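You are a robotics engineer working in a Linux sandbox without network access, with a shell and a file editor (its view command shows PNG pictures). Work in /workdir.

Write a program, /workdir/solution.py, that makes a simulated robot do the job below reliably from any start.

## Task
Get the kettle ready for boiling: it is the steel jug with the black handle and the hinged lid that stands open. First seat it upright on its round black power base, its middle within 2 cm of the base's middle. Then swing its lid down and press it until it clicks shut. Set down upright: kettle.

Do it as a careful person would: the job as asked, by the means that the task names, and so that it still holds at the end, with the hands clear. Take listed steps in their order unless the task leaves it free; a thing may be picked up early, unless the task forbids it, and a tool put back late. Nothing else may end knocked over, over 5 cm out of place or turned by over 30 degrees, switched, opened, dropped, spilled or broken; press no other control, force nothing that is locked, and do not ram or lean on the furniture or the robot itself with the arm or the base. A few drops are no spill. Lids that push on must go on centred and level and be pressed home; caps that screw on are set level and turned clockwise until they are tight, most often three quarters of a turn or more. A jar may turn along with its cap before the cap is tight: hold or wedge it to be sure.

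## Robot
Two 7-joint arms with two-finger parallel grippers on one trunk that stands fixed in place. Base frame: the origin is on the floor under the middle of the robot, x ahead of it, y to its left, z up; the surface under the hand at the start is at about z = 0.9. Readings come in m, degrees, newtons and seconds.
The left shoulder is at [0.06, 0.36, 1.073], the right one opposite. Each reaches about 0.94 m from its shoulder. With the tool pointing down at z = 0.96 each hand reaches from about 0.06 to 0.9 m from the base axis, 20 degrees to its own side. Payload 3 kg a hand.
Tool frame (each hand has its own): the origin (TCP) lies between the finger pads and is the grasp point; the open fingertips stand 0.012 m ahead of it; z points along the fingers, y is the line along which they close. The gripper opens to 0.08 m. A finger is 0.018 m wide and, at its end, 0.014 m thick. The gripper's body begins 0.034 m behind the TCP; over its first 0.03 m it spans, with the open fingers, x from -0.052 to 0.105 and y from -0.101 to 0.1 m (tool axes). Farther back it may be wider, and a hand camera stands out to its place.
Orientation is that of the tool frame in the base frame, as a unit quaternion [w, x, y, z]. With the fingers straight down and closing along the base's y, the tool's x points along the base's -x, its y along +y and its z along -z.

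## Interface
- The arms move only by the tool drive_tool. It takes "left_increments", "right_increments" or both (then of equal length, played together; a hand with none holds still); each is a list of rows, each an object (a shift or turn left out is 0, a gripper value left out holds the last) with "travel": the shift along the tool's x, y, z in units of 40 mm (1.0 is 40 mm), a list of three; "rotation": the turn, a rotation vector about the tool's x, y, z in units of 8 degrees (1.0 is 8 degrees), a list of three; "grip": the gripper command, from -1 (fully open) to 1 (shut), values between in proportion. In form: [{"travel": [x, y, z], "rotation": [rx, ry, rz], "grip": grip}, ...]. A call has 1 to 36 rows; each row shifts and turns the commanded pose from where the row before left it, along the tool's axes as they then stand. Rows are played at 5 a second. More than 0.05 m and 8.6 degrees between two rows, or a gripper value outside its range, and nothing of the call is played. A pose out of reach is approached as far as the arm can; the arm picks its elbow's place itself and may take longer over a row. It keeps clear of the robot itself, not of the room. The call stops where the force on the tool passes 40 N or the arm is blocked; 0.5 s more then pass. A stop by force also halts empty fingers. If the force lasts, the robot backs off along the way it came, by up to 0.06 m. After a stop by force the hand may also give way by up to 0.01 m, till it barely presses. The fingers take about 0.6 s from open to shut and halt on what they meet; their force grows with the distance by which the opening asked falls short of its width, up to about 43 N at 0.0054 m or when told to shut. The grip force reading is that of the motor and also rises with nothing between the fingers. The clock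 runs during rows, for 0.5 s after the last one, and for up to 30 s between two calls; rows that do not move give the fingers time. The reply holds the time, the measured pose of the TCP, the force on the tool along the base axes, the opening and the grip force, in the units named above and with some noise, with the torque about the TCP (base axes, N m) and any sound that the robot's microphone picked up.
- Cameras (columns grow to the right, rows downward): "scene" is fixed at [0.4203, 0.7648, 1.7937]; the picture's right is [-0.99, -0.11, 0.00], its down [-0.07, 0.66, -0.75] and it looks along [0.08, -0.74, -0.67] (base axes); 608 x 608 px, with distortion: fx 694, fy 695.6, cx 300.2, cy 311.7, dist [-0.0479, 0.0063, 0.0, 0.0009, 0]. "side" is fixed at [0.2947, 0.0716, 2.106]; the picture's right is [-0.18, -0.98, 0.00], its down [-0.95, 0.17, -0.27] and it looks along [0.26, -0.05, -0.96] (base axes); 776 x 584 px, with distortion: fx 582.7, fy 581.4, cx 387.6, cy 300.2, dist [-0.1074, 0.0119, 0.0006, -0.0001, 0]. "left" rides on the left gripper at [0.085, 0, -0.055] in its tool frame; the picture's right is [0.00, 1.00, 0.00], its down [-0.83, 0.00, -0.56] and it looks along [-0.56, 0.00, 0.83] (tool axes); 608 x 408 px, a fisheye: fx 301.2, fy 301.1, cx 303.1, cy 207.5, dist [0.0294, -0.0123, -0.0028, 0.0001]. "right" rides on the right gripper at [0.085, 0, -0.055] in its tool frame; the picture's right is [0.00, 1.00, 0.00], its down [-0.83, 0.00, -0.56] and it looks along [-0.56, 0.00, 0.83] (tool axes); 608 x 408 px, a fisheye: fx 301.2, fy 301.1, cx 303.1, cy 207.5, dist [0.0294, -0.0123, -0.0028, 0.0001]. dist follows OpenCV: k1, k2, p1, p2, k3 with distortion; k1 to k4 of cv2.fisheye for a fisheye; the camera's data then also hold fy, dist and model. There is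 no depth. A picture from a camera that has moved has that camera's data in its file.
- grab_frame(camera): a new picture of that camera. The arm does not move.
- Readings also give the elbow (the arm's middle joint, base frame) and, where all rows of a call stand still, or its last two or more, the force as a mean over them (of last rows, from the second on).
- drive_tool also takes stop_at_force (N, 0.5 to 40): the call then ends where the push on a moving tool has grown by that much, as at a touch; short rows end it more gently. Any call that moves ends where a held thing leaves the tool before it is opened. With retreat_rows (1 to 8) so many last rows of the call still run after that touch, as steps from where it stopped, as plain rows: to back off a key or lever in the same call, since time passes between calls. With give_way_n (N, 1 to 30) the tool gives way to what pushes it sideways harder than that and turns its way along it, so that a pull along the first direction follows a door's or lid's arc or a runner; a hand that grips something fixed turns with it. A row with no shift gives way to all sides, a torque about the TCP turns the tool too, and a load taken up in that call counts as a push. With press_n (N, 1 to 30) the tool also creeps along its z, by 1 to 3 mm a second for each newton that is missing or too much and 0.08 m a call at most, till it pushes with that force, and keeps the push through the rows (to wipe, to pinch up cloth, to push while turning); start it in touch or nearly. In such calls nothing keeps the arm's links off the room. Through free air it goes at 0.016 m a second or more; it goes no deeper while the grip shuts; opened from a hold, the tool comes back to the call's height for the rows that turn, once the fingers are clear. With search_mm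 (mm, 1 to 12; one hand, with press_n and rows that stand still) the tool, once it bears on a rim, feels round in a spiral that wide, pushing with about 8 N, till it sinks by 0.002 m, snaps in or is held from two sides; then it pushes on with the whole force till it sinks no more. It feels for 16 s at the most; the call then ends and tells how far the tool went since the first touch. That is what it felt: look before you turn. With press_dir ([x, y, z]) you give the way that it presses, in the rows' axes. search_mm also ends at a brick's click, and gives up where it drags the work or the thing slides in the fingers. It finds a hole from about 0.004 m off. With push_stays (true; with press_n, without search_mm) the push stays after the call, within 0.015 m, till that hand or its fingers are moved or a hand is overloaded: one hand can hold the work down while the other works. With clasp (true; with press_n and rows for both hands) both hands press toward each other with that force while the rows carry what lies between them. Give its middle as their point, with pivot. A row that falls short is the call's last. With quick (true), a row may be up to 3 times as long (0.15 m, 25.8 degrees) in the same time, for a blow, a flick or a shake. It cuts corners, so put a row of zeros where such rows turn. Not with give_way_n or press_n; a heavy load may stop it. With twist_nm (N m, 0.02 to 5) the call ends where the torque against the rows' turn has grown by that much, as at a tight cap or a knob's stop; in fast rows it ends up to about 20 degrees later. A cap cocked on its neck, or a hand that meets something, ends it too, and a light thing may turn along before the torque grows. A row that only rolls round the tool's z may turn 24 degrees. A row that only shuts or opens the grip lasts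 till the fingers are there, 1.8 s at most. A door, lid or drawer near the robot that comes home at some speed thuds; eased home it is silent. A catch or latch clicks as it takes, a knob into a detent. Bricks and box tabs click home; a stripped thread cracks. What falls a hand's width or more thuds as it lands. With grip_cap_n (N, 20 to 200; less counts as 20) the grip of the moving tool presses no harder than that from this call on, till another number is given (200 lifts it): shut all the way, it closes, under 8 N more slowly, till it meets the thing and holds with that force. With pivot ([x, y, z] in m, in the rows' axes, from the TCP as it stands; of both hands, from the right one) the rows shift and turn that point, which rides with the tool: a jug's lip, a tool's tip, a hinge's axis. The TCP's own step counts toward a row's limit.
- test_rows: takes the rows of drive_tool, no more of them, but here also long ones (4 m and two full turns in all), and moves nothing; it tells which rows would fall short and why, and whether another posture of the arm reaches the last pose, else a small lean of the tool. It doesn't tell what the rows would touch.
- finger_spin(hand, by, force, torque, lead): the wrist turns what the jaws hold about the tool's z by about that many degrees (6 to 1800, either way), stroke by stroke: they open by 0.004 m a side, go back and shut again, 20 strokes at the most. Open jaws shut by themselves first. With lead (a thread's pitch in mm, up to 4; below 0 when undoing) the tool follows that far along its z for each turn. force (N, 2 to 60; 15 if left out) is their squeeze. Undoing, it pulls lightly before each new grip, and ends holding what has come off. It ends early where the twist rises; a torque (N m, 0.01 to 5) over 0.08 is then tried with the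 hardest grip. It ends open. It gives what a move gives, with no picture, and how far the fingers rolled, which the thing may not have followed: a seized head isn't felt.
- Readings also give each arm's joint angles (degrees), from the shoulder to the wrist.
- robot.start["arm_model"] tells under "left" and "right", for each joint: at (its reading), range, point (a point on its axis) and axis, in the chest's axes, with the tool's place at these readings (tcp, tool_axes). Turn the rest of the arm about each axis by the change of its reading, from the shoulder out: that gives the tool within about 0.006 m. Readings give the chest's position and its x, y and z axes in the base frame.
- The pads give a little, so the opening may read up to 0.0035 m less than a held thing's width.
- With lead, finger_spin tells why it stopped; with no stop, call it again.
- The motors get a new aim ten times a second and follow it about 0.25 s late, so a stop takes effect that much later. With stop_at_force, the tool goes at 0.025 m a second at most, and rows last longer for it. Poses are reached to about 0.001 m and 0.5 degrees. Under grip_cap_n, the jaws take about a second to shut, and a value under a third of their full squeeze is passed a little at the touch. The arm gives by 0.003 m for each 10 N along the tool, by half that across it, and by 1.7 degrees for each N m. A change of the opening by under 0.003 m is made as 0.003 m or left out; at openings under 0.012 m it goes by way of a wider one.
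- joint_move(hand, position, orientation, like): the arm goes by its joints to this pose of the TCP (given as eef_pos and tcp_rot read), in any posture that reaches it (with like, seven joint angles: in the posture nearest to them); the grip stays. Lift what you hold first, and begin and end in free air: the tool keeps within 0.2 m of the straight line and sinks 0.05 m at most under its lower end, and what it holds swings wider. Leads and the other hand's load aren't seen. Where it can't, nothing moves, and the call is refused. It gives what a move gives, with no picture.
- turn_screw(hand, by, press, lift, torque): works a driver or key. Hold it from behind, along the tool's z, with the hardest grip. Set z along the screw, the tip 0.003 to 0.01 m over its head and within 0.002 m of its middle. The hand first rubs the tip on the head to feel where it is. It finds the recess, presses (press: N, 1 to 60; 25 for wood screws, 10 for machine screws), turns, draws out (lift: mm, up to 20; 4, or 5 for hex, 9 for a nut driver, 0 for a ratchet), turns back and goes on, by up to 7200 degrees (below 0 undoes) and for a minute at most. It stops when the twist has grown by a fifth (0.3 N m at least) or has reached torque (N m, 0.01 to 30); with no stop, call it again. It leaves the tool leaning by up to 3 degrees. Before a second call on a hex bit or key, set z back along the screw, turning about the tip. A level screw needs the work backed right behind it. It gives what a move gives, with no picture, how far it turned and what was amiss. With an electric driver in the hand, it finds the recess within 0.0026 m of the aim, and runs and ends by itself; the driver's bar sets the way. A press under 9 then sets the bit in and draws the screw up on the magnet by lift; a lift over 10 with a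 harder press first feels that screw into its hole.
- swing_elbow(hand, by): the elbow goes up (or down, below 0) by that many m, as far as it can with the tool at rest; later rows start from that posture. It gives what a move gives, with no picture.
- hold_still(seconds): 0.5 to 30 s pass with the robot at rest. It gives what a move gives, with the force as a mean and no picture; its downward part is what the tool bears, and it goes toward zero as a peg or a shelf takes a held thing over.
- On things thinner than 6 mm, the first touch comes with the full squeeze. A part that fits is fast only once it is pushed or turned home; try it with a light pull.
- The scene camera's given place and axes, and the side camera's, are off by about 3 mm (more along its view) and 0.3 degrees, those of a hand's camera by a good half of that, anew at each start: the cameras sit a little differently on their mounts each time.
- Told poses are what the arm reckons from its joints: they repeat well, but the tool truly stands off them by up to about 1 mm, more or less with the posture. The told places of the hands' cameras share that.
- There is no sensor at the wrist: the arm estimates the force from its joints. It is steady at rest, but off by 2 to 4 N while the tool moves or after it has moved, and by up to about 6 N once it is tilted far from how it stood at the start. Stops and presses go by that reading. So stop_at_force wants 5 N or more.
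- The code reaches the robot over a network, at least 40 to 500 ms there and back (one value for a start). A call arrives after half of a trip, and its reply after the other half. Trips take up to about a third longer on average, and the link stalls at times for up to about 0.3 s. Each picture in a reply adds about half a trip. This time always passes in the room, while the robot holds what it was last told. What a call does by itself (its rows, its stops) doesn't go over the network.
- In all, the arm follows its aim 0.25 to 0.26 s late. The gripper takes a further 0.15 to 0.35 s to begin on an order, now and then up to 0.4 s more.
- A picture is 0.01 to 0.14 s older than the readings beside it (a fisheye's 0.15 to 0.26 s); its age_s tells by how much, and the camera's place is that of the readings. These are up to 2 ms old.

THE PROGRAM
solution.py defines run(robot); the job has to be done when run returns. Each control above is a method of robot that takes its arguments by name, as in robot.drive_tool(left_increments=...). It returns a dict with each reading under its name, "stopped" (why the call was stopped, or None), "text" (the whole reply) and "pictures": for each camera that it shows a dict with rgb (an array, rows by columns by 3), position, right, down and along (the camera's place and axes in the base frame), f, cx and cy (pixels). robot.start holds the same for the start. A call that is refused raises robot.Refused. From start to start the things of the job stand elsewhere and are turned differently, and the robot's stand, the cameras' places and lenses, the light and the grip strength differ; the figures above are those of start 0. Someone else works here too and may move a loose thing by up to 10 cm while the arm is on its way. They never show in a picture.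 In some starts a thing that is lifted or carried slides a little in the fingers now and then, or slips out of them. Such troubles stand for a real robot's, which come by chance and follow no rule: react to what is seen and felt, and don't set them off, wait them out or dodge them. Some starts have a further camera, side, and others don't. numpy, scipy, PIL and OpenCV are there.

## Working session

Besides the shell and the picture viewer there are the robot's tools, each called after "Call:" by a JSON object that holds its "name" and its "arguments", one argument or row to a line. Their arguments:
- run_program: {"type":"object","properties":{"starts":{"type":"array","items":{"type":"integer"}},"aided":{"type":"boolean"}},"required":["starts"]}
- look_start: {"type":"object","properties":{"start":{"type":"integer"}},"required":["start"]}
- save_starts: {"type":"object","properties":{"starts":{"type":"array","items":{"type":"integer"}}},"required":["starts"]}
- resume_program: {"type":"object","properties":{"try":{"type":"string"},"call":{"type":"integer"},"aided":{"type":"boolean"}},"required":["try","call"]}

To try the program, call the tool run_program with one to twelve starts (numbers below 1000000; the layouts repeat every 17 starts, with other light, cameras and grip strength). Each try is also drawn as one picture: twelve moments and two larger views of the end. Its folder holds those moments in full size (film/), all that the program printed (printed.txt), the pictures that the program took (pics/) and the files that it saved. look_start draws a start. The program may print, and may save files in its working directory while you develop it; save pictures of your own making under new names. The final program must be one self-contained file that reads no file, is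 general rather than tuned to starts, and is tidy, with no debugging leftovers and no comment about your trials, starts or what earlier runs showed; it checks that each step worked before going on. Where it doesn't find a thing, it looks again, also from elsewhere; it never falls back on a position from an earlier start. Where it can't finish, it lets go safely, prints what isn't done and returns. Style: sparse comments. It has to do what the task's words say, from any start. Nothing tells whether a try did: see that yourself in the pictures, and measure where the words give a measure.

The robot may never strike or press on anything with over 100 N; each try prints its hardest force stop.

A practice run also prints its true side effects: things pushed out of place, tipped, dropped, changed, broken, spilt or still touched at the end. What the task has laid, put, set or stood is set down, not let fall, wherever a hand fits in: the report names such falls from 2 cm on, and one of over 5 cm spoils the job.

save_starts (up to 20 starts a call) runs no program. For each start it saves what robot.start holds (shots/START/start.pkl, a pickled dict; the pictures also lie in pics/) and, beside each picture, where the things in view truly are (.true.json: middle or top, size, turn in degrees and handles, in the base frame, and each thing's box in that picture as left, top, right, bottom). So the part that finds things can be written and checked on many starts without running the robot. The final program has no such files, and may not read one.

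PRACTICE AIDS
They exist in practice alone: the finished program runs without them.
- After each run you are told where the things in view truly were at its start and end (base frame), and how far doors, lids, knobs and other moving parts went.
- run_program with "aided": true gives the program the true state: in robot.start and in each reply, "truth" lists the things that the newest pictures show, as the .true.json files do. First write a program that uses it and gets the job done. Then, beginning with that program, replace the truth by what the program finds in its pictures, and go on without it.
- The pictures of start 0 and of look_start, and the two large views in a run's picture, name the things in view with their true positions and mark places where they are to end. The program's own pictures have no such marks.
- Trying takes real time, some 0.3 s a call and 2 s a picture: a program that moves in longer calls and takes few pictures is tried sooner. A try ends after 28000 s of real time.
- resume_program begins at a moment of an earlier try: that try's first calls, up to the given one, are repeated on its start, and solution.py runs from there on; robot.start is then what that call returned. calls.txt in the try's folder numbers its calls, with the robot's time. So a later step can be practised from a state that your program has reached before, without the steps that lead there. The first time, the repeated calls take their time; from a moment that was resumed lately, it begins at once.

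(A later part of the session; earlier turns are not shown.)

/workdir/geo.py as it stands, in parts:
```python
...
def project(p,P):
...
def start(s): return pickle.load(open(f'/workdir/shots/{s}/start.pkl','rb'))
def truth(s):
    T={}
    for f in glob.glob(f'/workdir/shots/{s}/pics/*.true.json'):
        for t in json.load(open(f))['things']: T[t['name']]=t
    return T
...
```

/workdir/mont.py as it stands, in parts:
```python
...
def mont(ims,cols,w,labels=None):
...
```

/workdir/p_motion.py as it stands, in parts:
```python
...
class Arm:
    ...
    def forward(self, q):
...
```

```bash
cd /workdir && cat p_debug.py p_truth.py p_job0.py && cat geo.py cal.py mont.py rm.py
```

```text
import json, sys
np.set_printoptions(precision=4, suppress=True, linewidth=200)
LOG = []
TRUTH = {}
def debug_call(b, control, args):
    s = b.state
    extra = [l for l in s['text'].split('\n') if not l.startswith(('t:', 'left_', 'right_', 'chest', 'right joints', 'left joints'))]
    if extra or s['stopped']: print('      !', control, s['stopped'], extra)
    if control != 'drive_tool' or all('travel' not in r for k in args if k.endswith('increments') for r in args[k]):
        print('     ', control[:5], 't', s['t'], 'F', s['right_wrist_force'], 'T', s['right_torque'], 'w', s['right_grip_width'], s['right_grasp_force'])
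def debug_move(b, h, goal):
    p, R = b.pose(h); s = b.state; q = np.array(s[h + '_joint angles']); A = b.arms[h]
    print('   ', h[0], sys._getframe(2).f_code.co_name, 't', s['t'], np.round(p, 3), 'err %.1f %.1f' % (1000 * np.linalg.norm(p - goal[0]), np.degrees(Rotation.from_matrix(R.T @ goal[1]).magnitude())),
          'F', s[h + '_wrist_force'], 'w', s[h + '_grip_width'], 'q', np.round(q).astype(int), 'm %.0f' % np.minimum(q - A.low, A.high - q).min())
def debug_pic(r, name):
    p = r['pictures'][name]
    for t in r.get('truth', []): TRUTH[t['name']] = t
    LOG.append({'cam': name, 'stage': sys._getframe(3).f_code.co_name + '/' + sys._getframe(2).f_code.co_name, 'truth': [t for t in r.get('truth', []) if 'kettle' in t['name'] or 'jug' in t['name']],
                'state': {k: v for k, v in r.items() if k.startswith(('left_', 'right_')) or k == 't'}})
    json.dump(LOG, open('log.json', 'w'))
    return p


def true_kettle():
    k, l = TRUTH['kettle'], TRUTH['kettle lid']
    c, h = np.array(k['centre']), np.array(k['handles'][0])
    y = unit(np.array(l['axis']))
    # rigid fit on the centre, the handle point and the hinge
    M = np.array([[0.0312, 0, 0.098], [0.1245, 0, 0.113], [0.0612, 0, 0.199], [0.0612, 0.15, 0.199]])
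    W = np.array([c, h, l['pivot'], np.array(l['pivot']) + 0.15 * y])
    R = Rotation.align_vectors(W - W.mean(0), M - M.mean(0))[0].as_matrix()
    p = W.mean(0) - R @ M.mean(0)
    print('  TRUE kettle', p, 'yaw %.1f tilt %.1f' % (azimuth(R[:, 0]), np.degrees(np.arccos(R[2, 2]))), 'foot', k['foot_top_z'][0], 'lid', l['now'])
    return p, R
def true_base():
    b = TRUTH['kettle base']
    print('  TRUE base', b['centre'], b['tilt'], b['yaw'])
    return np.array([b['centre'][0], b['centre'][1], COUNTER])


SLANT = 55
SEAT = 0.014
BAR = np.array([0.089, 0.0, 0.179])
HINGE = np.array([0.062, 0.0, 0.199])
GRIP_WRIST = (-135, 45, 55)


def upright(yaw):
    return turn(UP, yaw)


def bar_grip(at, rot):
    return at + rot @ BAR, rot @ pointing(180 - SLANT, 0, -90)


def back(pose, by):
    return pose[0] - by * pose[1][:, 2], pose[1]


def watch(b, target, side_of):
    at = np.array([np.clip(target[0] - 0.2, 0.28, 0.46), side_of, 1.33])
    d = target + UP * 0.1 - at
    b.move("left", (at, pointing(np.clip(azimuth(d), -80, 20), min(90, np.degrees(np.arctan2(-d[2], np.hypot(d[0], d[1]))) + 30))))


def easy_yaws(b, at):
    arm = b.arms["right"]
    yaws = azimuth(at - arm.shoulder) - 180 + SLANT - np.arange(5, 70, 5.0)
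    poses = [bar_grip(at, upright(y)) for y in yaws]
    m = np.minimum(arm.margins(poses, GRIP_WRIST), arm.margins([back(p, 0.07) for p in poses], GRIP_WRIST))
    print('margins', np.round(yaws), np.round(m))
    return yaws, m


def turn_kettle(b, at, rot, goal):
    def pinch(yaw):
        return at + upright(yaw) @ np.array([0.1265, 0, 0.135]), pointing(yaw + 180, 45)
    yaw = azimuth(rot[:, 0])
    far = back(pinch(yaw), 0.13)
    b.move("right", (np.array([*far[0][:2], 1.3]), pointing(yaw + 180, 70)), far)
    b.look("right", "left")
    at, rot = true_kettle(); yaw = azimuth(rot[:, 0])
    b.move("right", back(pinch(yaw), 0.05))
    b.look("right")
    at, rot = true_kettle(); yaw = azimuth(rot[:, 0])
    b.move("right", back(pinch(yaw), 0.05))
    b.move("right", pinch(yaw), step=0.01, stop_at_force=10)
    b.grip("right", 0)
    b.move("right", *[pinch(y) for y in np.linspace(yaw, goal, int(abs(goal - yaw) / 3) + 2)[1:]])
    b.grip("right", 0.08)
    b.move("right", back(pinch(goal), 0.11))
    b.look("right")
    return true_kettle()


def take(b, at, rot):
    yaw = azimuth(rot[:, 0])
    pose = bar_grip(at, upright(yaw))
    stage = at + upright(yaw) @ np.array([0.18, -0.08, 0.25])
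    az = yaw + 180 - SLANT
    here, now = b.pose("right")
    way = [(np.array([*stage[:2], here[2]]), pointing(az, 70, -45))] if here[2] > 1.25 else []
    b.move("right", *way, (stage, pointing(az, 35, -90)), width=0.05)
    b.look("right", "left")
    at, rot = true_kettle(); pose = bar_grip(at, upright(azimuth(rot[:, 0])))
    b.move("right", back(pose, 0.065))
    b.look("right", "left")
    at, rot = true_kettle(); pose = bar_grip(at, upright(azimuth(rot[:, 0])))
    b.move("right", back(pose, 0.05))
    b.move("right", pose, step=0.01, stop_at_force=10)
    b.look("right")
    b.force("right")
    b.grip("right", 0)
    b.move("right", (pose[0] + UP * 0.022, pose[1]), step=0.004)
    b.force("right")


def held(b):
    b.look("right", "left")
    at, rot = true_kettle()
    p, r = b.pose("right")
    return at, rot, lambda a, y: (a + upright(y) @ rot.T @ (p - at), upright(y) @ rot.T @ r)


def carry(b, base):
    at, rot, hand = held(b)
    yaws, m = easy_yaws(b, base + UP * 0.02)
    goal = yaws[np.argmax(np.minimum(m, 30))]
    yaw = azimuth(rot[:, 0])
    near = base + unit(np.array([at[0] - base[0], 0.3 * (at[1] - base[1]), 0])) * 0.19
    corner = np.array([min(at[0], near[0]), 0.5 * (near[1] + at[1]), COUNTER])
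    low = UP * 0.015
    b.move("right", hand(np.array([*at[:2], COUNTER]) + low, yaw), hand(corner + low, yaw + 0.6 * wrap(goal - yaw)), hand(near + low, goal), step=0.015, spin=3)
    b.force("right")
    watch(b, base, max(base[1] + 0.36, 0.15))
    at, rot, hand = held(b)
    base = true_base()
    b.move("right", hand(near + UP * 0.033, goal), hand(base + UP * 0.033, goal), step=0.012, spin=3)
    b.force("right")
    at, rot, hand = held(b)
    base = true_base()
    b.move("right", hand(base + UP * 0.028, goal), step=0.005, spin=2)
    for z in (0.022, 0.018, 0.015, 0.012, 0.009):
        b.move("right", hand(base + UP * z, goal), step=0.002)
        if b.force("right")[2] > -2: break
    held(b)
    b.grip("right", 0.05)
    b.move("right", back(b.pose("right"), 0.07), step=0.012)
    b.look("right", "left")
    true_base()
    return true_kettle()


def close_lid(b, at, rot):
    az = azimuth(at - b.arms["right"].shoulder)
    tool = pointing(az, 30, 180)
    corners = np.array([[x, y, 0.012] for x in (-0.009, 0.009) for y in (-0.006, 0.006)]) @ tool.T
    def push(angle, gap=0.0):
        lid = rot @ turn([0, 1, 0], angle)
        normal = lid[:, 2]
        knob = at + rot @ HINGE + lid @ np.array([-0.074, 0, 0.031])
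        tip = tool[:, 2] * 0.012
        return knob - tip + normal * (gap + tip @ normal - (corners @ normal).min()), tool
    here, now = b.pose("right")
    stage = at + rot @ np.array([0.17, -0.05, 0.28])
    gaz = azimuth(now[:, 2])
    b.move("right", (here - now[:, 2] * 0.02 + UP * 0.04, pointing(gaz, 15, -90)), (stage, pointing(gaz, 35, -110)), (stage, tool), width=0)
    b.move("right", push(82, 0.04))
    b.look("right", "left"); true_kettle()
    for a0, a1 in ((82, 65), (65, 45), (45, 25), (25, 10)):
        b.move("right", *[push(a) for a in np.linspace(a0, a1, 5)], step=0.01)
        b.force("right")
        b.look("left"); true_kettle()
    for gap in (0.004, 0.0, -0.003, -0.006, -0.009, -0.012):
        stopped = b.move("right", push(0, gap), step=0.002)
        b.force("right")
        if stopped or 'click' in b.heard: break
    b.look("left"); true_kettle()
    b.move("right", push(0, 0.03), (push(0, 0.07)[0] - heading(az) * 0.08, tool), step=0.015)
    b.look("right", "left"); true_kettle(); true_base()


def run(robot):
    b = Body(robot)
    for t in robot.start['truth']: TRUTH[t['name']] = t
    at, rot = true_kettle()
    base = true_base()
    watch(b, at, at[1] + 0.25)
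    yaws, m = easy_yaws(b, at)
    yaw = azimuth(rot[:, 0])
    if np.interp(yaw, yaws[::-1], m[::-1], -90, -90) < 8:
        at, rot = turn_kettle(b, at, rot, yaws[np.argmax(np.minimum(m, 22))])
    take(b, at, rot)
    at, rot = carry(b, base)
    close_lid(b, at, rot)
import numpy as np,cv2,pickle,json,glob
def project(p,P):
    P=np.asarray(P,float)-np.asarray(p['position'])
    x,y,z=P@np.asarray(p['right']),P@np.asarray(p['down']),P@np.asarray(p['along'])
    k=np.asarray(p.get('dist',np.zeros(5)))
    if p.get('model')=='fisheye':
        r=np.hypot(x,y)+1e-12; t=np.arctan2(r,z); t2=t*t
        s=t*(1+t2*(k[0]+t2*(k[1]+t2*(k[2]+t2*k[3]))))/r
        u,v=x*s,y*s; ok=t<1.35
    else:
        ok=z>0.02; z=np.where(ok,z,1); a,b=x/z,y/z; r2=a*a+b*b; ok=ok&(r2<1.2)
        s=1+r2*(k[0]+r2*(k[1]+r2*k[4]))
        u=a*s+2*k[2]*a*b+k[3]*(r2+2*a*a); v=b*s+k[2]*(r2+2*b*b)+2*k[3]*a*b
    uv=np.stack([p['cx']+p['f']*u,p['cy']+p.get('fy',p['f'])*v],-1)
    return np.where(ok[...,None],uv,-1e4)
def ray(p,uv):
    uv=np.asarray(uv,float).reshape(-1,1,2)
    K=np.array([[p['f'],0,p['cx']],[0,p['fy'],p['cy']],[0,0,1.]])
    if p['model']=='fisheye': n=cv2.fisheye.undistortPoints(uv,K,np.asarray(p['dist']))
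    else: n=cv2.undistortPoints(uv,K,np.asarray(p['dist']))
    n=n.reshape(-1,2)
    d=n[:,:1]*np.asarray(p['right'])+n[:,1:]*np.asarray(p['down'])+np.asarray(p['along'])
    return d/np.linalg.norm(d,axis=1,keepdims=True)
def onz(p,uv,z):
    d=ray(p,uv);o=np.asarray(p['position']);return o+d*((z-o[2])/d[:,2:])
def tri(obs):
    A=np.zeros((3,3));b=np.zeros(3)
    for p,uv in obs:
        d=ray(p,uv)[0];M=np.eye(3)-np.outer(d,d);A+=M;b+=M@np.asarray(p['position'])
    return np.linalg.solve(A,b)
def ortho(p,z,x0=0.2,x1=1.2,y0=-0.8,y1=0.7,res=0.003):
    X,Y=np.meshgrid(np.arange(x1,x0,-res),np.arange(y1,y0,-res),indexing='ij')
    uv=project(p,np.stack([X,Y,np.full_like(X,z)],-1)).astype(np.float32)
    return cv2.remap(p['rgb'],uv[...,0],uv[...,1],cv2.INTER_LINEAR)
def start(s): return pickle.load(open(f'/workdir/shots/{s}/start.pkl','rb'))
def truth(s):
    T={}
    for f in glob.glob(f'/workdir/shots/{s}/pics/*.true.json'):
        for t in json.load(open(f))['things']: T[t['name']]=t
    return T
def loadpic(f):
    p=json.load(open(f[:-4]+'.json'))
    for k in ('position','right','down','along','dist'): p[k]=np.array(p[k])
    p['rgb']=np.ascontiguousarray(cv2.imread(f)[...,::-1]);return p
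exec(open('p_motion.py').read())
from geo import start
np.set_printoptions(precision=0,suppress=True,linewidth=200)
def follow(A,q,p1,R1,W,k=0,n=30):
    q=np.array(q,float);p0,R0,_,_=A.forward(q[None]);p0,R0=p0[0],R0[0]
    rv=Rotation.from_matrix(R0.T@R1).as_rotvec()
    for s in np.linspace(0,1,n+1)[1:]:
        p=p0+s*(p1-p0);R=R0@Rotation.from_rotvec(rv*s).as_matrix()
        for it in range(4):
            t,M,P,Ax=[v[0] for v in A.forward(q[None])]
            e=np.r_[p-t,0.3*Rotation.from_matrix(R@M.T).as_rotvec()]
            J=np.hstack([np.cross(Ax,t-P),0.3*Ax]).T
            Ji=(W[:,None]*J.T)@np.linalg.inv(J@(W[:,None]*J.T)+1e-5*np.eye(6))
            q=q+np.degrees(Ji@e)
            if it==0 and k: 
                mid=(A.low+A.high)/2;h=(A.high-A.low)/2
                q=q-k*(np.eye(7)-Ji@J)@(((q-mid)/h)**3)
    return q
A=Arm(start(1),'right')
Q=[start(1)['right_joint angles'],[7.2,-32.0,27.5,129.9,-3.3,53.4,35.9],[-40.0,-34.8,70.6,144.2,-33.9,1.2,75.1],[-65.4,-35.0,85.9,138.9,-35.5,-9.4,74.2],[-41.3,-25.5,68.8,132.2,-32.7,10.5,66.0],[67.3,-21.9,-41.6,146.1,13.0,7.5,-35.0],[114.5,-31.7,-96.9,112.3,15.0,45.8,-77.9],[5.6,-46.3,11.7,160.8,23.2,-0.6,-13.9],[22.3,-56.7,-34.1,156.8,14.7,14.8,-47.2],[17.5,15.6,-11.3,107.7,-0.5,31.9,7.8]]
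for a,b in zip(Q,Q[1:]):
    p,R,_,_=A.forward(np.array([b]))
    print(np.array(b),follow(A,a,p[0],R[0],np.ones(7)),follow(A,a,p[0],R[0],np.ones(7),3))
import sys,pickle,numpy as np,cv2
def mont(ims,cols,w,labels=None):
    out=[]
    h=max(int(i.shape[0]*w/i.shape[1]) for i in ims)
    for k,i in enumerate(ims):
        r=cv2.resize(i,(w,int(i.shape[0]*w/i.shape[1])),interpolation=cv2.INTER_AREA if w<i.shape[1] else cv2.INTER_CUBIC)
        c=np.zeros((h,w,3),np.uint8);c[:r.shape[0]]=r
        if labels: cv2.putText(c,str(labels[k]),(5,20),0,0.6,(0,255,0),2)
        out.append(c)
    while len(out)%cols: out.append(np.zeros_like(out[0]))
    return np.vstack([np.hstack(out[i:i+cols]) for i in range(0,len(out),cols)])
if __name__=='__main__':
    cam=sys.argv[1]; ss=list(map(int,sys.argv[4:]))
    ims=[pickle.load(open(f'shots/{s}/start.pkl','rb'))['pictures'][cam]['rgb'][...,::-1] for s in ss]
    cv2.imwrite(f'/tmp/m_{cam}.png',mont(ims,int(sys.argv[2]),int(sys.argv[3]),ss))
import sys,glob,cv2,numpy as np
from mont import mont
d=sys.argv[1]; fs=sorted(glob.glob(f'runs/{d}*/pics/*.png'))
if len(sys.argv)>4: fs=[f for f in fs if any(a in f.split('/')[-1] for a in sys.argv[4:])]
ims=[(255*(cv2.imread(f)/255.)**0.7).astype(np.uint8) for f in fs]
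cv2.imwrite('/tmp/c.png',mont(ims,int(sys.argv[2]),int(sys.argv[3]),[f.split('/')[-1][:-4] for f in fs]))
```

View /workdir/start0/pics/000_scene.png

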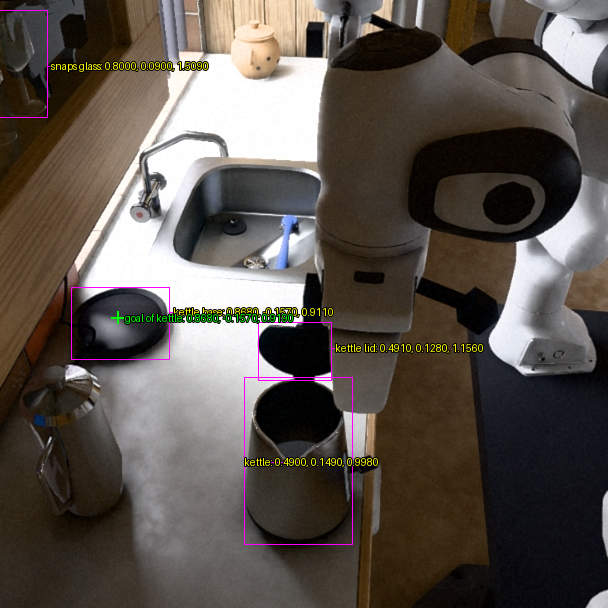

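```bash
cd /workdir && python -c "
from geo import *
np.set_printoptions(precision=3,suppress=True,linewidth=200)
for s in range(17):
    T=truth(s); S=start(s)
    k=T['kettle'];b=T['kettle base']
    j=[t for n,t in T.items() if 'jug' in n]
    print(s,np.array(k['centre']),np.array(b['centre']),[np.array(x['centre']) for x in j],np.array(S['left_eef_pos']),np.array(S['right_eef_pos']))
print(list(T)); print(T['kettle']); print(T['kettle lid']); print(T['kettle base']); print(S['arm_model']['right'])
"; ls runs runs/005_start0 runs/004_start3; python rm.py 004 5 380
```

```text
0 [0.49  0.149 0.998] [ 0.868 -0.157  0.911] [] [0.415 0.322 1.347] [ 0.462 -0.146  1.397]
1 [ 0.702 -0.012  0.998] [ 0.833 -0.274  0.911] [] [0.466 0.136 1.369] [ 0.422 -0.239  1.374]
2 [0.581 0.047 0.998] [ 0.756 -0.286  0.911] [array([0.8  , 0.155, 1.128])] [0.483 0.221 1.353] [ 0.525 -0.202  1.352]
3 [0.621 0.251 0.998] [ 0.614 -0.233  0.911] [] [0.467 0.299 1.391] [ 0.407 -0.059  1.378]
4 [0.621 0.232 0.998] [ 0.951 -0.149  0.911] [] [0.454 0.306 1.377] [ 0.479 -0.08   1.341]
5 [ 0.463 -0.171  0.998] [ 0.851 -0.107  0.911] [] [0.403 0.077 1.383] [ 0.526 -0.39   1.337]
6 [0.402 0.092 0.998] [ 0.847 -0.173  0.911] [array([0.75 , 0.105, 1.128])] [0.469 0.252 1.384] [ 0.468 -0.129  1.315]
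7 [0.522 0.22  0.998] [ 0.813 -0.07   0.911] [array([0.8  , 0.205, 1.128])] [0.514 0.357 1.341] [ 0.333 -0.045  1.412]
8 [ 0.443 -0.014  0.998] [ 0.725 -0.298  0.911] [array([0.8  , 0.105, 1.128])] [0.502 0.149 1.352] [ 0.42  -0.242  1.372]
9 [0.49  0.125 0.998] [ 0.736 -0.041  0.911] [] [0.406 0.266 1.395] [ 0.468 -0.126  1.386]
10 [0.654 0.286 0.998] [ 0.812 -0.065  0.911] [] [0.411 0.427 1.354] [ 0.405 -0.068  1.368]
11 [0.504 0.14  0.998] [ 0.734 -0.235  0.911] [array([0.7  , 0.055, 1.128]), array([0.7  , 0.078, 1.008])] [0.397 0.28  1.363] [ 0.472 -0.113  1.33 ]
12 [0.575 0.243 0.998] [ 0.72  -0.284  0.911] [] [0.41  0.361 1.326] [ 0.407 -0.049  1.364]
13 [ 0.516 -0.165  0.998] [ 0.756 -0.301  0.911] [array([0.75 , 0.155, 1.128])] [0.411 0.004 1.337] [ 0.426 -0.31   1.319]
14 [0.634 0.205 0.998] [ 0.854 -0.004  0.911] [array([0.8  , 0.205, 1.128])] [0.466 0.319 1.369] [ 0.335 -0.028  1.405]
15 [0.505 0.164 0.998] [ 0.877 -0.229  0.916] [array([0.85 , 0.155, 1.128])] [0.505 0.3   1.357] [ 0.404 -0.076  1.368]
16 [ 0.503 -0.145  0.998] [ 0.792 -0.27   0.911] [array([0.75 , 0.105, 1.128])] [0.409 0.028 1.374] [ 0.508 -0.458  1.322]
['kettle', 'kettle base', 'kettle lid', 'snaps glass', 'last sliding hook', 'corkscrew', 'tap spout', 'right corkscrew wing', 'vacuum jug stopper', 'corkscrew frame', 'left corkscrew wing']
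{'name': 'kettle', 'centre': [0.503, -0.145, 0.998], 'size': [0.219, 0.156, 0.196], 'yaw': -90.0, 'tilt': 0, 'foot_top_z': [0.9, 1.096], 'handles': [[0.503, -0.238, 1.013]], 'box': [130, 84, 269, 214]}
{'name': 'kettle lid', 'centre': [0.504, -0.166, 1.156], 'handles': [[0.503, -0.188, 1.176]], 'moves': 'turns', 'axis': [1.0, 0.0, 0.0], 'pivot': [0.503, -0.175, 1.099], 'now': 82.0, 'shut_open': [0.0, 82.0], 'box': [112, 152, 160, 255]}
{'name': 'kettle base', 'centre': [0.792, -0.27, 0.911], 'size': [0.179, 0.179, 0.023], 'yaw': -91.0, 'tilt': 0, 'foot_top_z': [0.9, 0.923], 'box': [147, 215, 217, 277]}
{'at': [-9.71, -14.59, -2.09, 97.39, -0.56, 97.31, -11.84], 'range': [[-164.0, 164.0], [-99.0, 99.0], [-164.0, 164.0], [6.0, 174.0], [-164.0, 164.0], [-33.0, 179.0], [-209.0, 119.0]], 'point': [[0.06, -0.36, 0.0], [0.06, -0.36, 0.0], [-0.0185, -0.3466, 0.3058], [0.0597, -0.363, 0.3266], [0.4223, -0.4395, 0.4565], [0.4223, -0.4395, 0.4565], [0.5082, -0.4575, 0.3493]], 'axis': [[0.0, 0.0, 1.0], [0.1686, 0.9857, 0.0], [-0.2483, 0.0425, 0.9677], [0.2032, 0.9791, 0.0092], [0.9712, -0.2027, 0.1251], [0.2044, 0.9789, -0.0006], [-0.0022, -0.0001, -1.0]], 'slides': [False, False, False, False, False, False, False], 'tcp': [0.508, -0.4575, 0.2493], 'tool_axes': [[-1.0, -0.0008, 0.0022], [-0.0008, 1.0, -0.0001], [-0.0022, -0.0001, -1.0]]}
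runs:
002_start0
003_start1
004_start3
005_start0
005_start8

runs/004_start3:
calls.txt
film
film.png
pics
printed.txt
solution.py

runs/005_start0:
calls.txt
film
film.png
log.json
pics
printed.txt
solution.py
```

View /tmp/c.png

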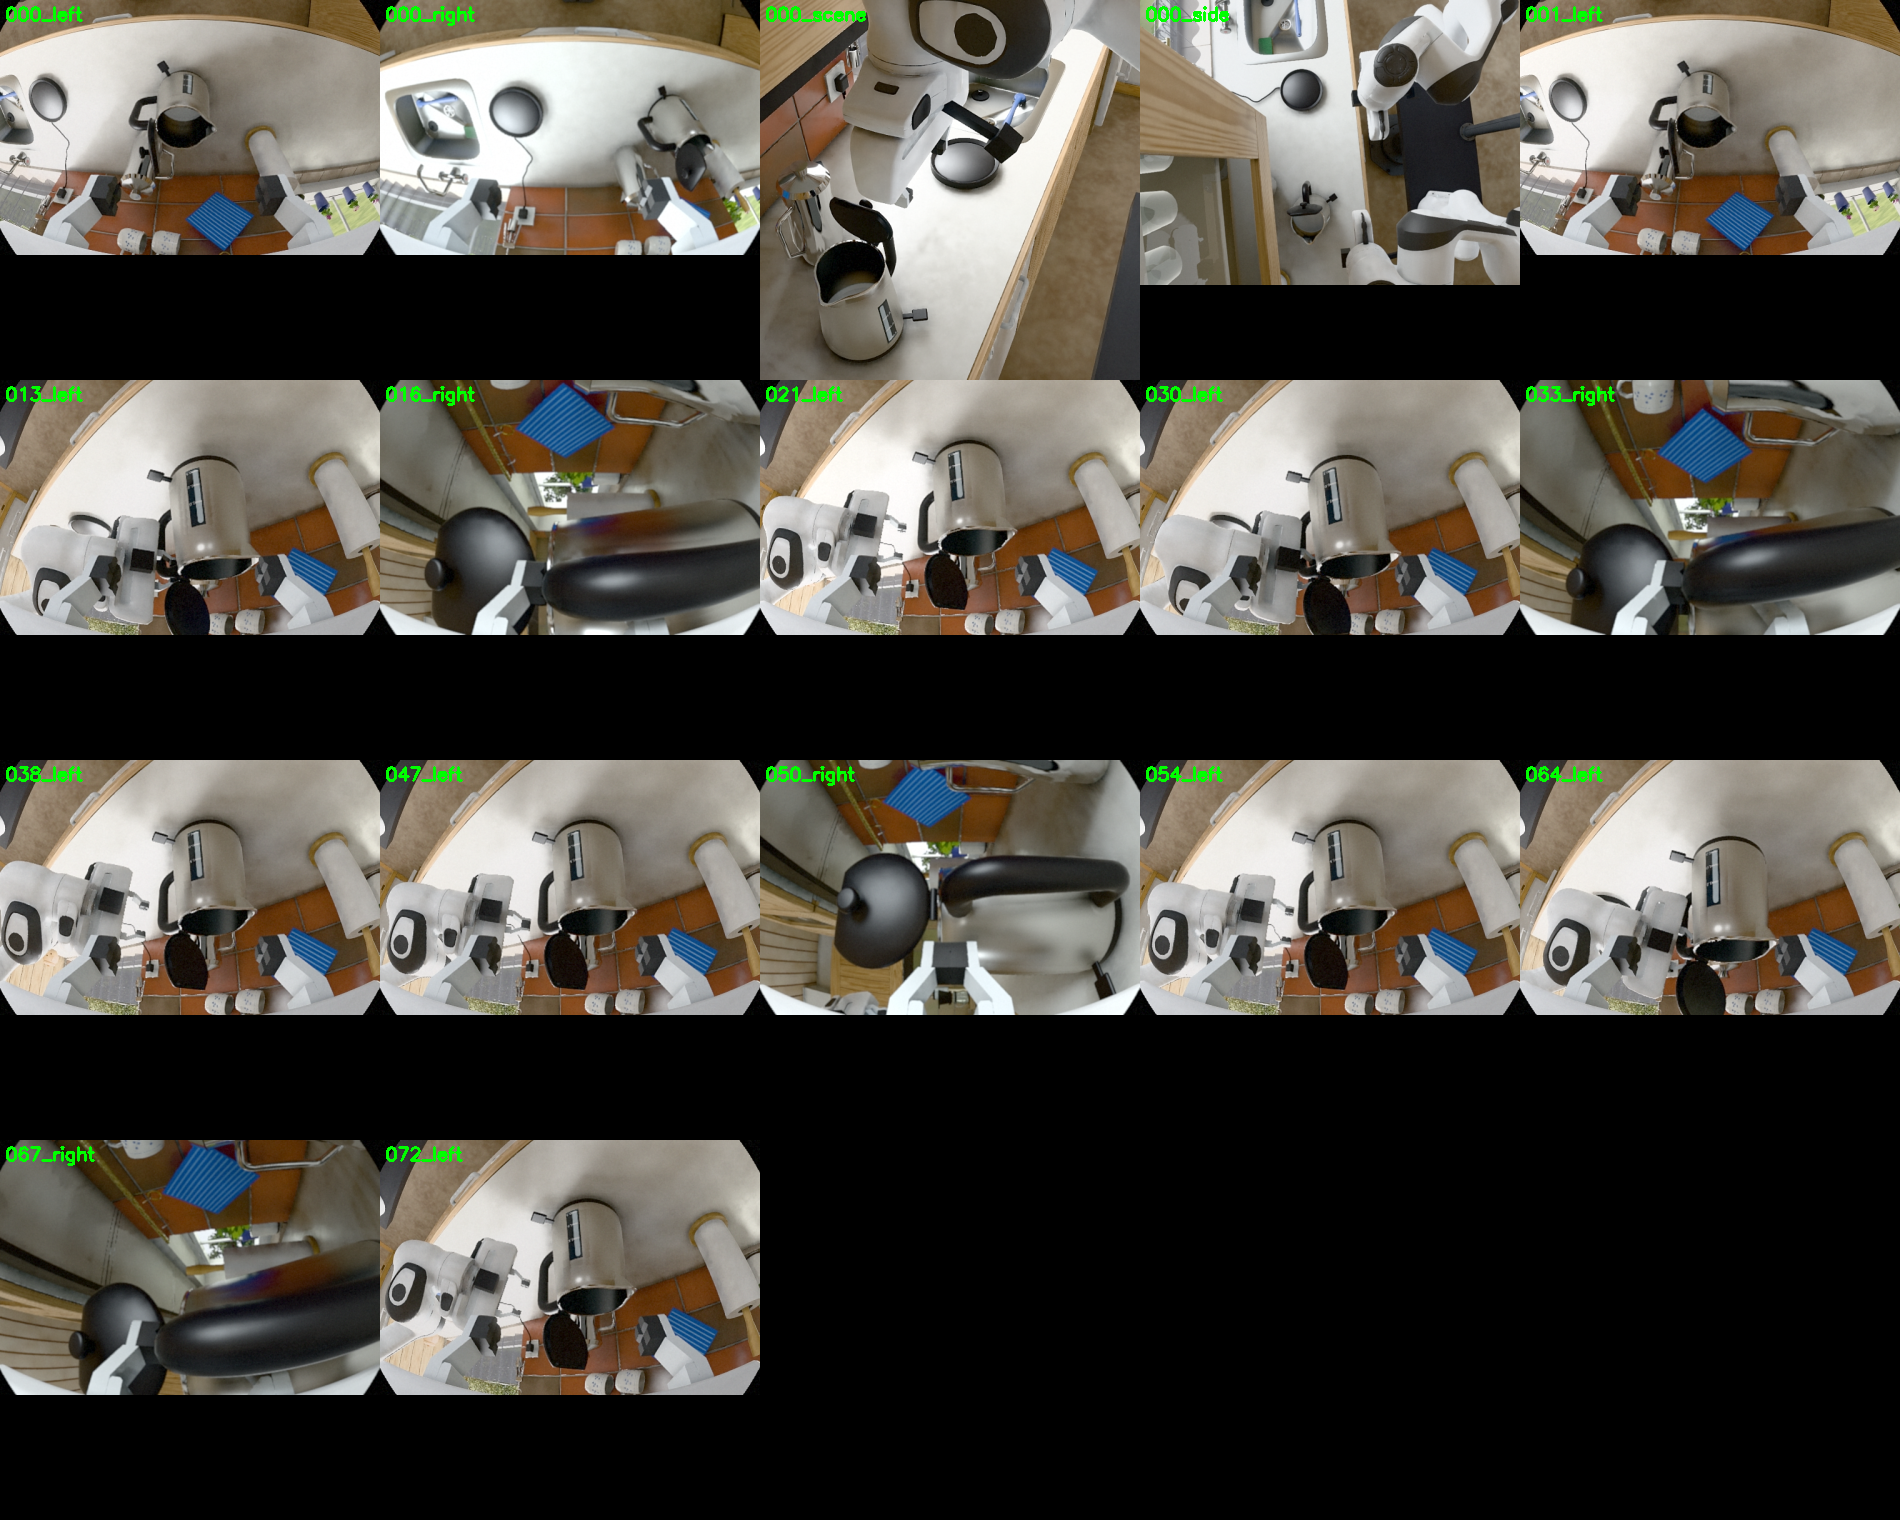

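```bash
cd /workdir && cut -c1-220 runs/005_start8/printed.txt | head -50; cat dev/kin.py; ls dev; cat runs/005_start0/calls.txt | head -10 | cut -c1-200
```

```text
  TRUE kettle [0.443  0.0174 0.9001] yaw -90.0 tilt 0.0 foot 0.9 lid 82.0
  TRUE base [0.725, -0.298, 0.911] 0 27.0
    l watch t 2.5 [0.28  0.267 1.33 ] err 0.3 0.3 F [-0.2, 0.9, 1.8] w 0.08 q [ 31 -58  -6 128   1  99 -30] m 41
margins [ -85.  -90.  -95. -100. -105. -110. -115. -120. -125. -130. -135. -140. -145.] [-23. -11.  -1.  -0.  -0.   1.   3.   6.  10.  15.  20.  24.  28.]
    r turn_kettle t 7.2 [ 0.443 -0.201  1.127] err 0.5 0.2 F [2.4, -1.3, 0.3] w 0.08 q [ 33 -32 -24 147  38  59 -98] m 27
  TRUE kettle [0.443  0.0174 0.9001] yaw -90.0 tilt 0.0 foot 0.9 lid 82.0
    r turn_kettle t 8.9 [ 0.442 -0.144  1.071] err 1.3 0.3 F [1.2, -3.0, 0.8] w 0.08 q [  40  -25  -21  150   48   47 -102] m 24
  TRUE kettle [0.443  0.0174 0.9001] yaw -90.0 tilt 0.0 foot 0.9 lid 82.0
    r turn_kettle t 10.1 [ 0.444 -0.145  1.071] err 1.4 0.3 F [0.8, -2.7, -0.2] w 0.08 q [  40  -25  -22  150   48   48 -103] m 24
    r turn_kettle t 12.8 [ 0.443 -0.109  1.034] err 0.7 0.3 F [1.2, -2.5, 0.0] w 0.08 q [  44  -18  -20  150   56   42 -108] m 24
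      drive t 15.2 F [1.7, -1.3, -0.2] T [0.29, -0.31, -0.11] w 0.023 30.3
    r turn_kettle t 19.3 [ 0.345 -0.064  1.034] err 1.1 0.3 F [-1.6, -0.9, -0.4] w 0.023 q [ 35 -24  30 156 116  -8 -92] m 18
      drive t 21.4 F [0.0, -1.1, 0.0] T [0.35, 0.01, -0.18] w 0.0796 0.1
    r turn_kettle t 22.9 [ 0.286 -0.112  1.113] err 0.9 0.2 F [-1.7, 0.1, -1.8] w 0.0796 q [  71  -39   -2  153  137  -33 -120] m 0
  TRUE kettle [0.4346 0.0252 0.8998] yaw -134.7 tilt 0.2 foot 0.9 lid 81.9
      ! drive_tool None ['right hand out of reach, approached as far as the arm can: row 3 (row 3: joint 5, 6 at its end (1 is at the shoulder); short by 0.01 m and 7.0 degrees)']
    r take t 24.4 [ 0.281 -0.1    1.118] err 68.9 54.4 F [-1.0, 0.1, -1.0] w 0.0496 q [  39  -35   22  144  163  -33 -155] m 0
  TRUE kettle [0.4346 0.0252 0.8998] yaw -134.7 tilt 0.2 foot 0.9 lid 81.9
      ! drive_tool None ['right hand out of reach, approached as far as the arm can: row 6 (row 6: joint 5, 6 at its end (1 is at the shoulder); short by 0.007 m and 7.0 degrees)']
    r take t 26.8 [ 0.293 -0.07   1.101] err 49.9 45.3 F [-2.5, -0.2, 0.5] w 0.0496 q [  -4  -46   70  139  164  -33 -158] m 0
  TRUE kettle [0.4346 0.0252 0.8998] yaw -134.7 tilt 0.2 foot 0.9 lid 81.9
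      ! drive_tool None ["right hand out of reach, approached as far as the arm can: row 4 (row 4: the arm would meet the robot's body; short by 0.004 m and 3.0 degrees)"]
    r take t 28.8 [ 0.309 -0.051  1.089] err 27.2 23.0 F [-4.7, 0.2, -0.2] w 0.0496 q [ -19  -62   86  135  164  -33 -161] m 0
      ! drive_tool None ["right hand out of reach, approached as far as the arm can: row 1 (row 1: the arm would meet the robot's body; short by 0.008 m and 3.0 degrees)"]
    r take t 29.6 [ 0.311 -0.05   1.089] err 63.4 22.6 F [-4.1, 0.4, 1.0] w 0.0496 q [ -20  -63   87  134  164  -33 -161] m 0
      hold_ t 31.1 F [-4.2, 0.4, 1.0] T [0.29, -0.05, -0.13] w 0.0496 0.0
      drive t 32.9 F [-4.3, 0.4, 1.0] T [0.27, -0.06, -0.11] w 0.0 23.5
      ! drive_tool None ["right hand out of reach, approached as far as the arm can: row 1 (row 1: the arm would meet the robot's body; short by 0.003 m and 1.0 degrees)"]
    r take t 33.8 [ 0.312 -0.051  1.089] err 62.6 22.0 F [-4.0, -0.7, 0.9] w 0.0 q [ -20  -63   87  134  163  -32 -161] m 0
      hold_ t 35.0 F [-3.9, -0.6, 0.8] T [0.32, 0.01, -0.04] w 0.0 23.2
  TRUE kettle [0.4346 0.0252 0.8998] yaw -134.7 tilt 0.2 foot 0.9 lid 81.9
margins [-125. -130. -135. -140. -145. -150. -155. -160. -165. -170. -175. -180. -185.] [-19.  -9.   1.  10.  19.  24.  25.  28.  31.  35.  39.  45.  50.]
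      ! drive_tool None ['right hand out of reach, approached as far as the arm can: row 2 (row 2: joint 5, 6 at its end (1 is at the shoulder); short by 0.013 m and 3.0 degrees)']
    r carry t 36.6 [ 0.313 -0.052  1.103] err 209.2 30.4 F [-2.5, -0.1, -1.9] w 0.0 q [ -19  -62   84  135  163  -33 -162] m 0
      hold_ t 37.7 F [-2.5, 0.0, -1.9] T [0.25, -0.19, -0.28] w 0.0 23.2
    l watch t 40.0 [0.46  0.149 1.331] err 1.6 0.1 F [-0.3, -0.4, 1.8] w 0.08 q [ 37 -31 -11 119  10  69 -35] m 55
  TRUE kettle [0.4346 0.0252 0.8998] yaw -134.7 tilt 0.2 foot 0.9 lid 81.9
  TRUE base [0.725, -0.298, 0.911] 0 27.0
      ! drive_tool None ['right hand out of reach, approached as far as the arm can: row 5 (row 5: joint 5, 6 at its end (1 is at the shoulder); short by 0.01 m and 2.0 degrees)']
    r carry t 42.2 [ 0.334 -0.096  1.109] err 323.7 24.0 F [-2.7, 0.6, 0.8] w 0.0 q [ -21  -63   82  138  163  -33 -164] m 0
      hold_ t 43.4 F [-2.6, 0.5, 0.8] T [0.39, 0.2, -0.15] w 0.0 23.2
  TRUE kettle [0.4346 0.0252 0.8998] yaw -134.7 tilt 0.2 foot 0.9 lid 81.9
  TRUE base [0.725, -0.298, 0.911] 0 27.0
    r carry t 59.4 [ 0.576 -0.353  1.138] err 1.2 0.3 F [-4.6, 2.4, 0.2] w 0.0 q [ -80  -52   91  125  138  -22 -148] m 11
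    r carry t 60.9 [ 0.575 -0.353  1.13 ] err 1.3 0.3 F [-3.4, 1.0, 0.2] w 0.0 q [ -81  -53   92  125  138  -22 -147] m 12
      hold_ t 62.0 F [-3.3, 1.0, 0.1] T [0.32, 0.08, 0.1] w 0.0 22.9
  TRUE kettle [0.4346 0.0252 0.8998] yaw -134.7 tilt 0.2 foot 0.9 lid 81.9
      drive t 64.4 F [-3.2, 1.0, -0.5] T [0.31, -0.01, -0.02] w 0.0504 0.0
    r carry t 66.3 [ 0.526 -0.308  1.15 ] err 0.5 0.1 F [-3.0, 1.9, 0.3] w 0.0504 q [ -68  -50   87  128  140  -30 -150] m 3
  TRUE base [0.725, -0.298, 0.911] 0 27.0
def unit(v): return v/np.linalg.norm(v,axis=-1,keepdims=True)
class Kin:
    def __init__(s,start,hand):
        m=start['arm_model'][hand]
        C=np.array(start['chest axes']).T; o=np.array(start['chest position'])
        s.q0=np.array(m['at']); s.lo,s.hi=np.array(m['range']).T
        s.pt=np.array(m['point'])@C.T+o; s.ax=unit(np.array(m['axis'])@C.T)
        s.tcp=C@np.array(m['tcp'])+o; s.R0=Rot.from_matrix(C@np.array(m['tool_axes']).T).as_matrix()
        s.K=np.array([np.cross(np.eye(3),a) for a in s.ax]); s.K2=s.K@s.K
        s.side=1 if hand=='left' else -1
    def fk(s,q):
        d=np.radians(q-s.q0)[...,None,None]; Rs=np.eye(3)+np.sin(d)*s.K+(1-np.cos(d))*s.K2
        R=np.broadcast_to(np.eye(3),(len(q),3,3));t=np.zeros((len(q),3));P=np.empty((len(q),7,3));A=P.copy()
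        for i in range(7):
            P[:,i]=R@s.pt[i]+t;A[:,i]=R@s.ax[i]
            R=R@Rs[:,i];t=P[:,i]-R@s.pt[i]
        return R@s.tcp+t,R@s.R0,P,A
    def swivel(s,P):
        u=unit(P[:,4]-P[:,0]);e=P[:,3]-P[:,0]
        v=unit(UP-u*u[:,2:]);w=np.cross(v,u)*s.side
        return np.degrees(np.arctan2((e*w).sum(1),(e*v).sum(1)))
    def ik(s,p,R,q,sw=None,n=40):
        q=np.array(q,float)
        for _ in range(n):
            t,M,P,A=s.fk(q)
            e=np.hstack([p-t,0.3*Rot.from_matrix(R@M.transpose(0,2,1)).as_rotvec()])
            J=np.concatenate([np.cross(A,t[:,None]-P),0.3*A],2).transpose(0,2,1)
            if sw is not None:
                s0=s.swivel(P);g=np.zeros_like(q)
                for i in range(4): g[:,i]=(s.swivel(s.fk(q+0.01*np.eye(7)[i])[2])-s0)/0.01
                J=np.concatenate([J,0.1*g[:,None]],1);e=np.c_[e,0.1*np.radians((sw-s0+180)%360-180)]
            ok=np.abs(e).max(1)<5e-4
            if ok.all(): break
            Jt=J.transpose(0,2,1)
            dq=np.degrees(Jt@np.linalg.solve(J@Jt+1e-4*np.eye(e.shape[1]),e[...,None]))[...,0]
            q=q+dq*np.minimum(1,25/(np.abs(dq).max(1,keepdims=True)+1e-9))
        return q,ok
    def margin(s,q): return np.minimum(q-s.lo,s.hi-q)
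def grip_R(yaw,beta,gam=0):
    return Rot.from_rotvec(hdir(yaw)*np.radians(-gam)).as_matrix()@side(yaw,beta)
e1.py
e2.py
e3.py
kin.py
lib.py
1 2.4 s drive_tool
2 7.4 s drive_tool
3 7.8 s grab_frame
4 8.5 s grab_frame
5 10.5 s drive_tool
6 11.0 s grab_frame
7 12.4 s drive_tool
8 15.4 s drive_tool
9 17.7 s drive_tool
10 19.7 s drive_tool
```

View /workdir/runs/005_start8/film.png

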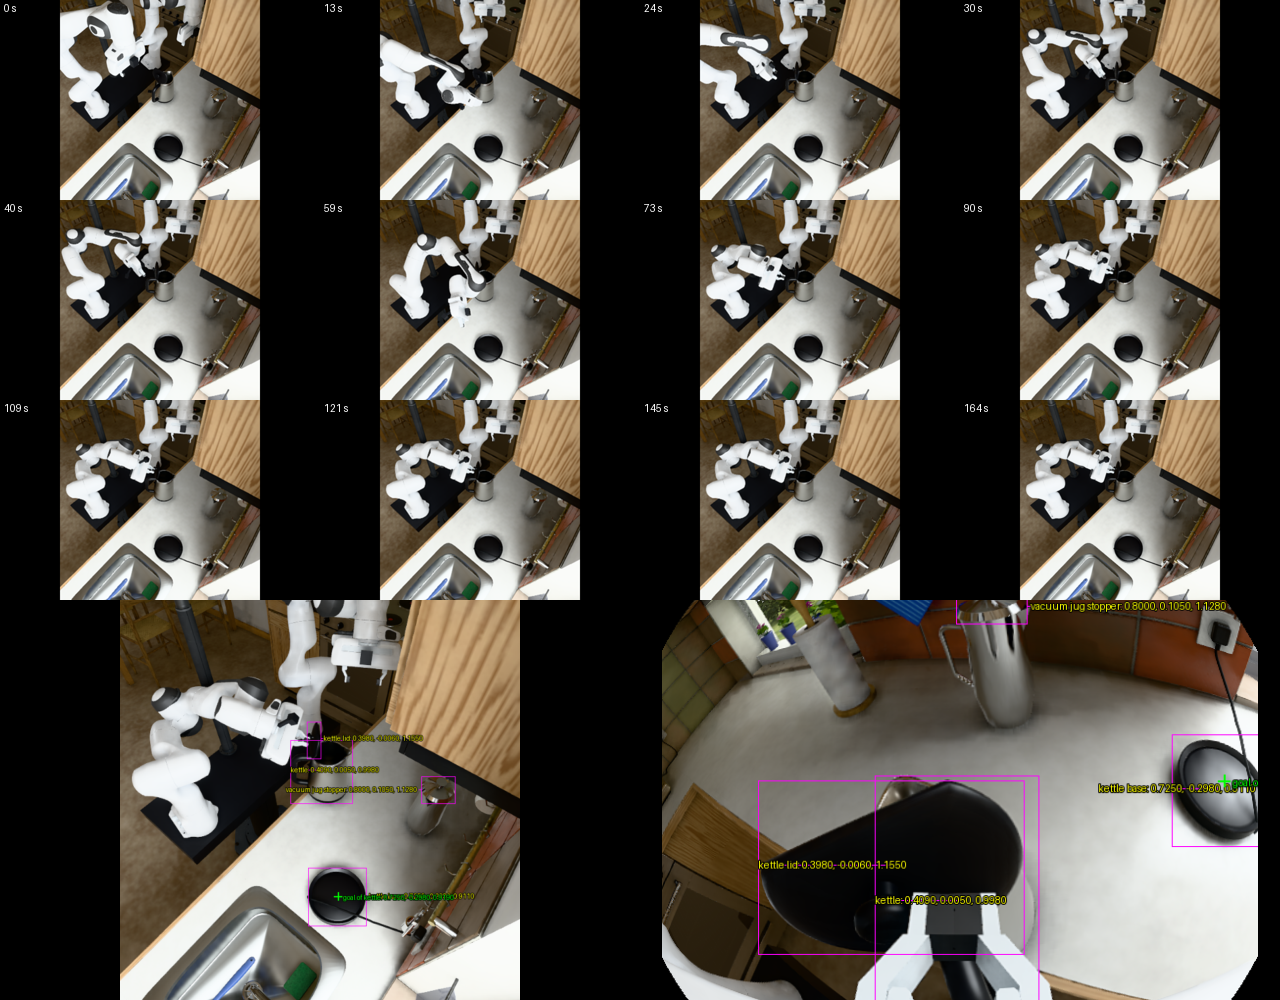

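```bash
cd /workdir && python - <<'E'
exec(open('p_motion.py').read())
from geo import *
np.set_printoptions(precision=3,suppress=True,linewidth=200)
A=Arm(start(8),'right')
t,R,P,Ax=A.forward(np.array([[-19,-62,86,135,164,-33,-161.]]));print(t,P[0])
from mont import mont
ims=[]
for s in (0,3,8,5):
    p=start(s)['pictures']['side']; im=(255*(p['rgb'][...,::-1]/255.)**0.5).astype(np.uint8).copy()
    for x in (0,-0.1,-0.2):
        uv=project(p,np.array([[x,0,0.74],[x,0,1.3]])).astype(int); cv2.line(im,tuple(uv[0]),tuple(uv[1]),(0,255,0),1)
    ims.append(im)
cv2.imwrite('/tmp/c.png',mont(ims,2,776))
E
```

```text
[[ 0.309 -0.054  1.088]] [[ 0.06  -0.36   1.073]
 [ 0.06  -0.36   1.073]
 [-0.204 -0.269  1.221]
 [-0.174 -0.192  1.226]
 [ 0.121  0.054  1.146]
 [ 0.121  0.054  1.146]
 [ 0.215 -0.044  1.119]]
```

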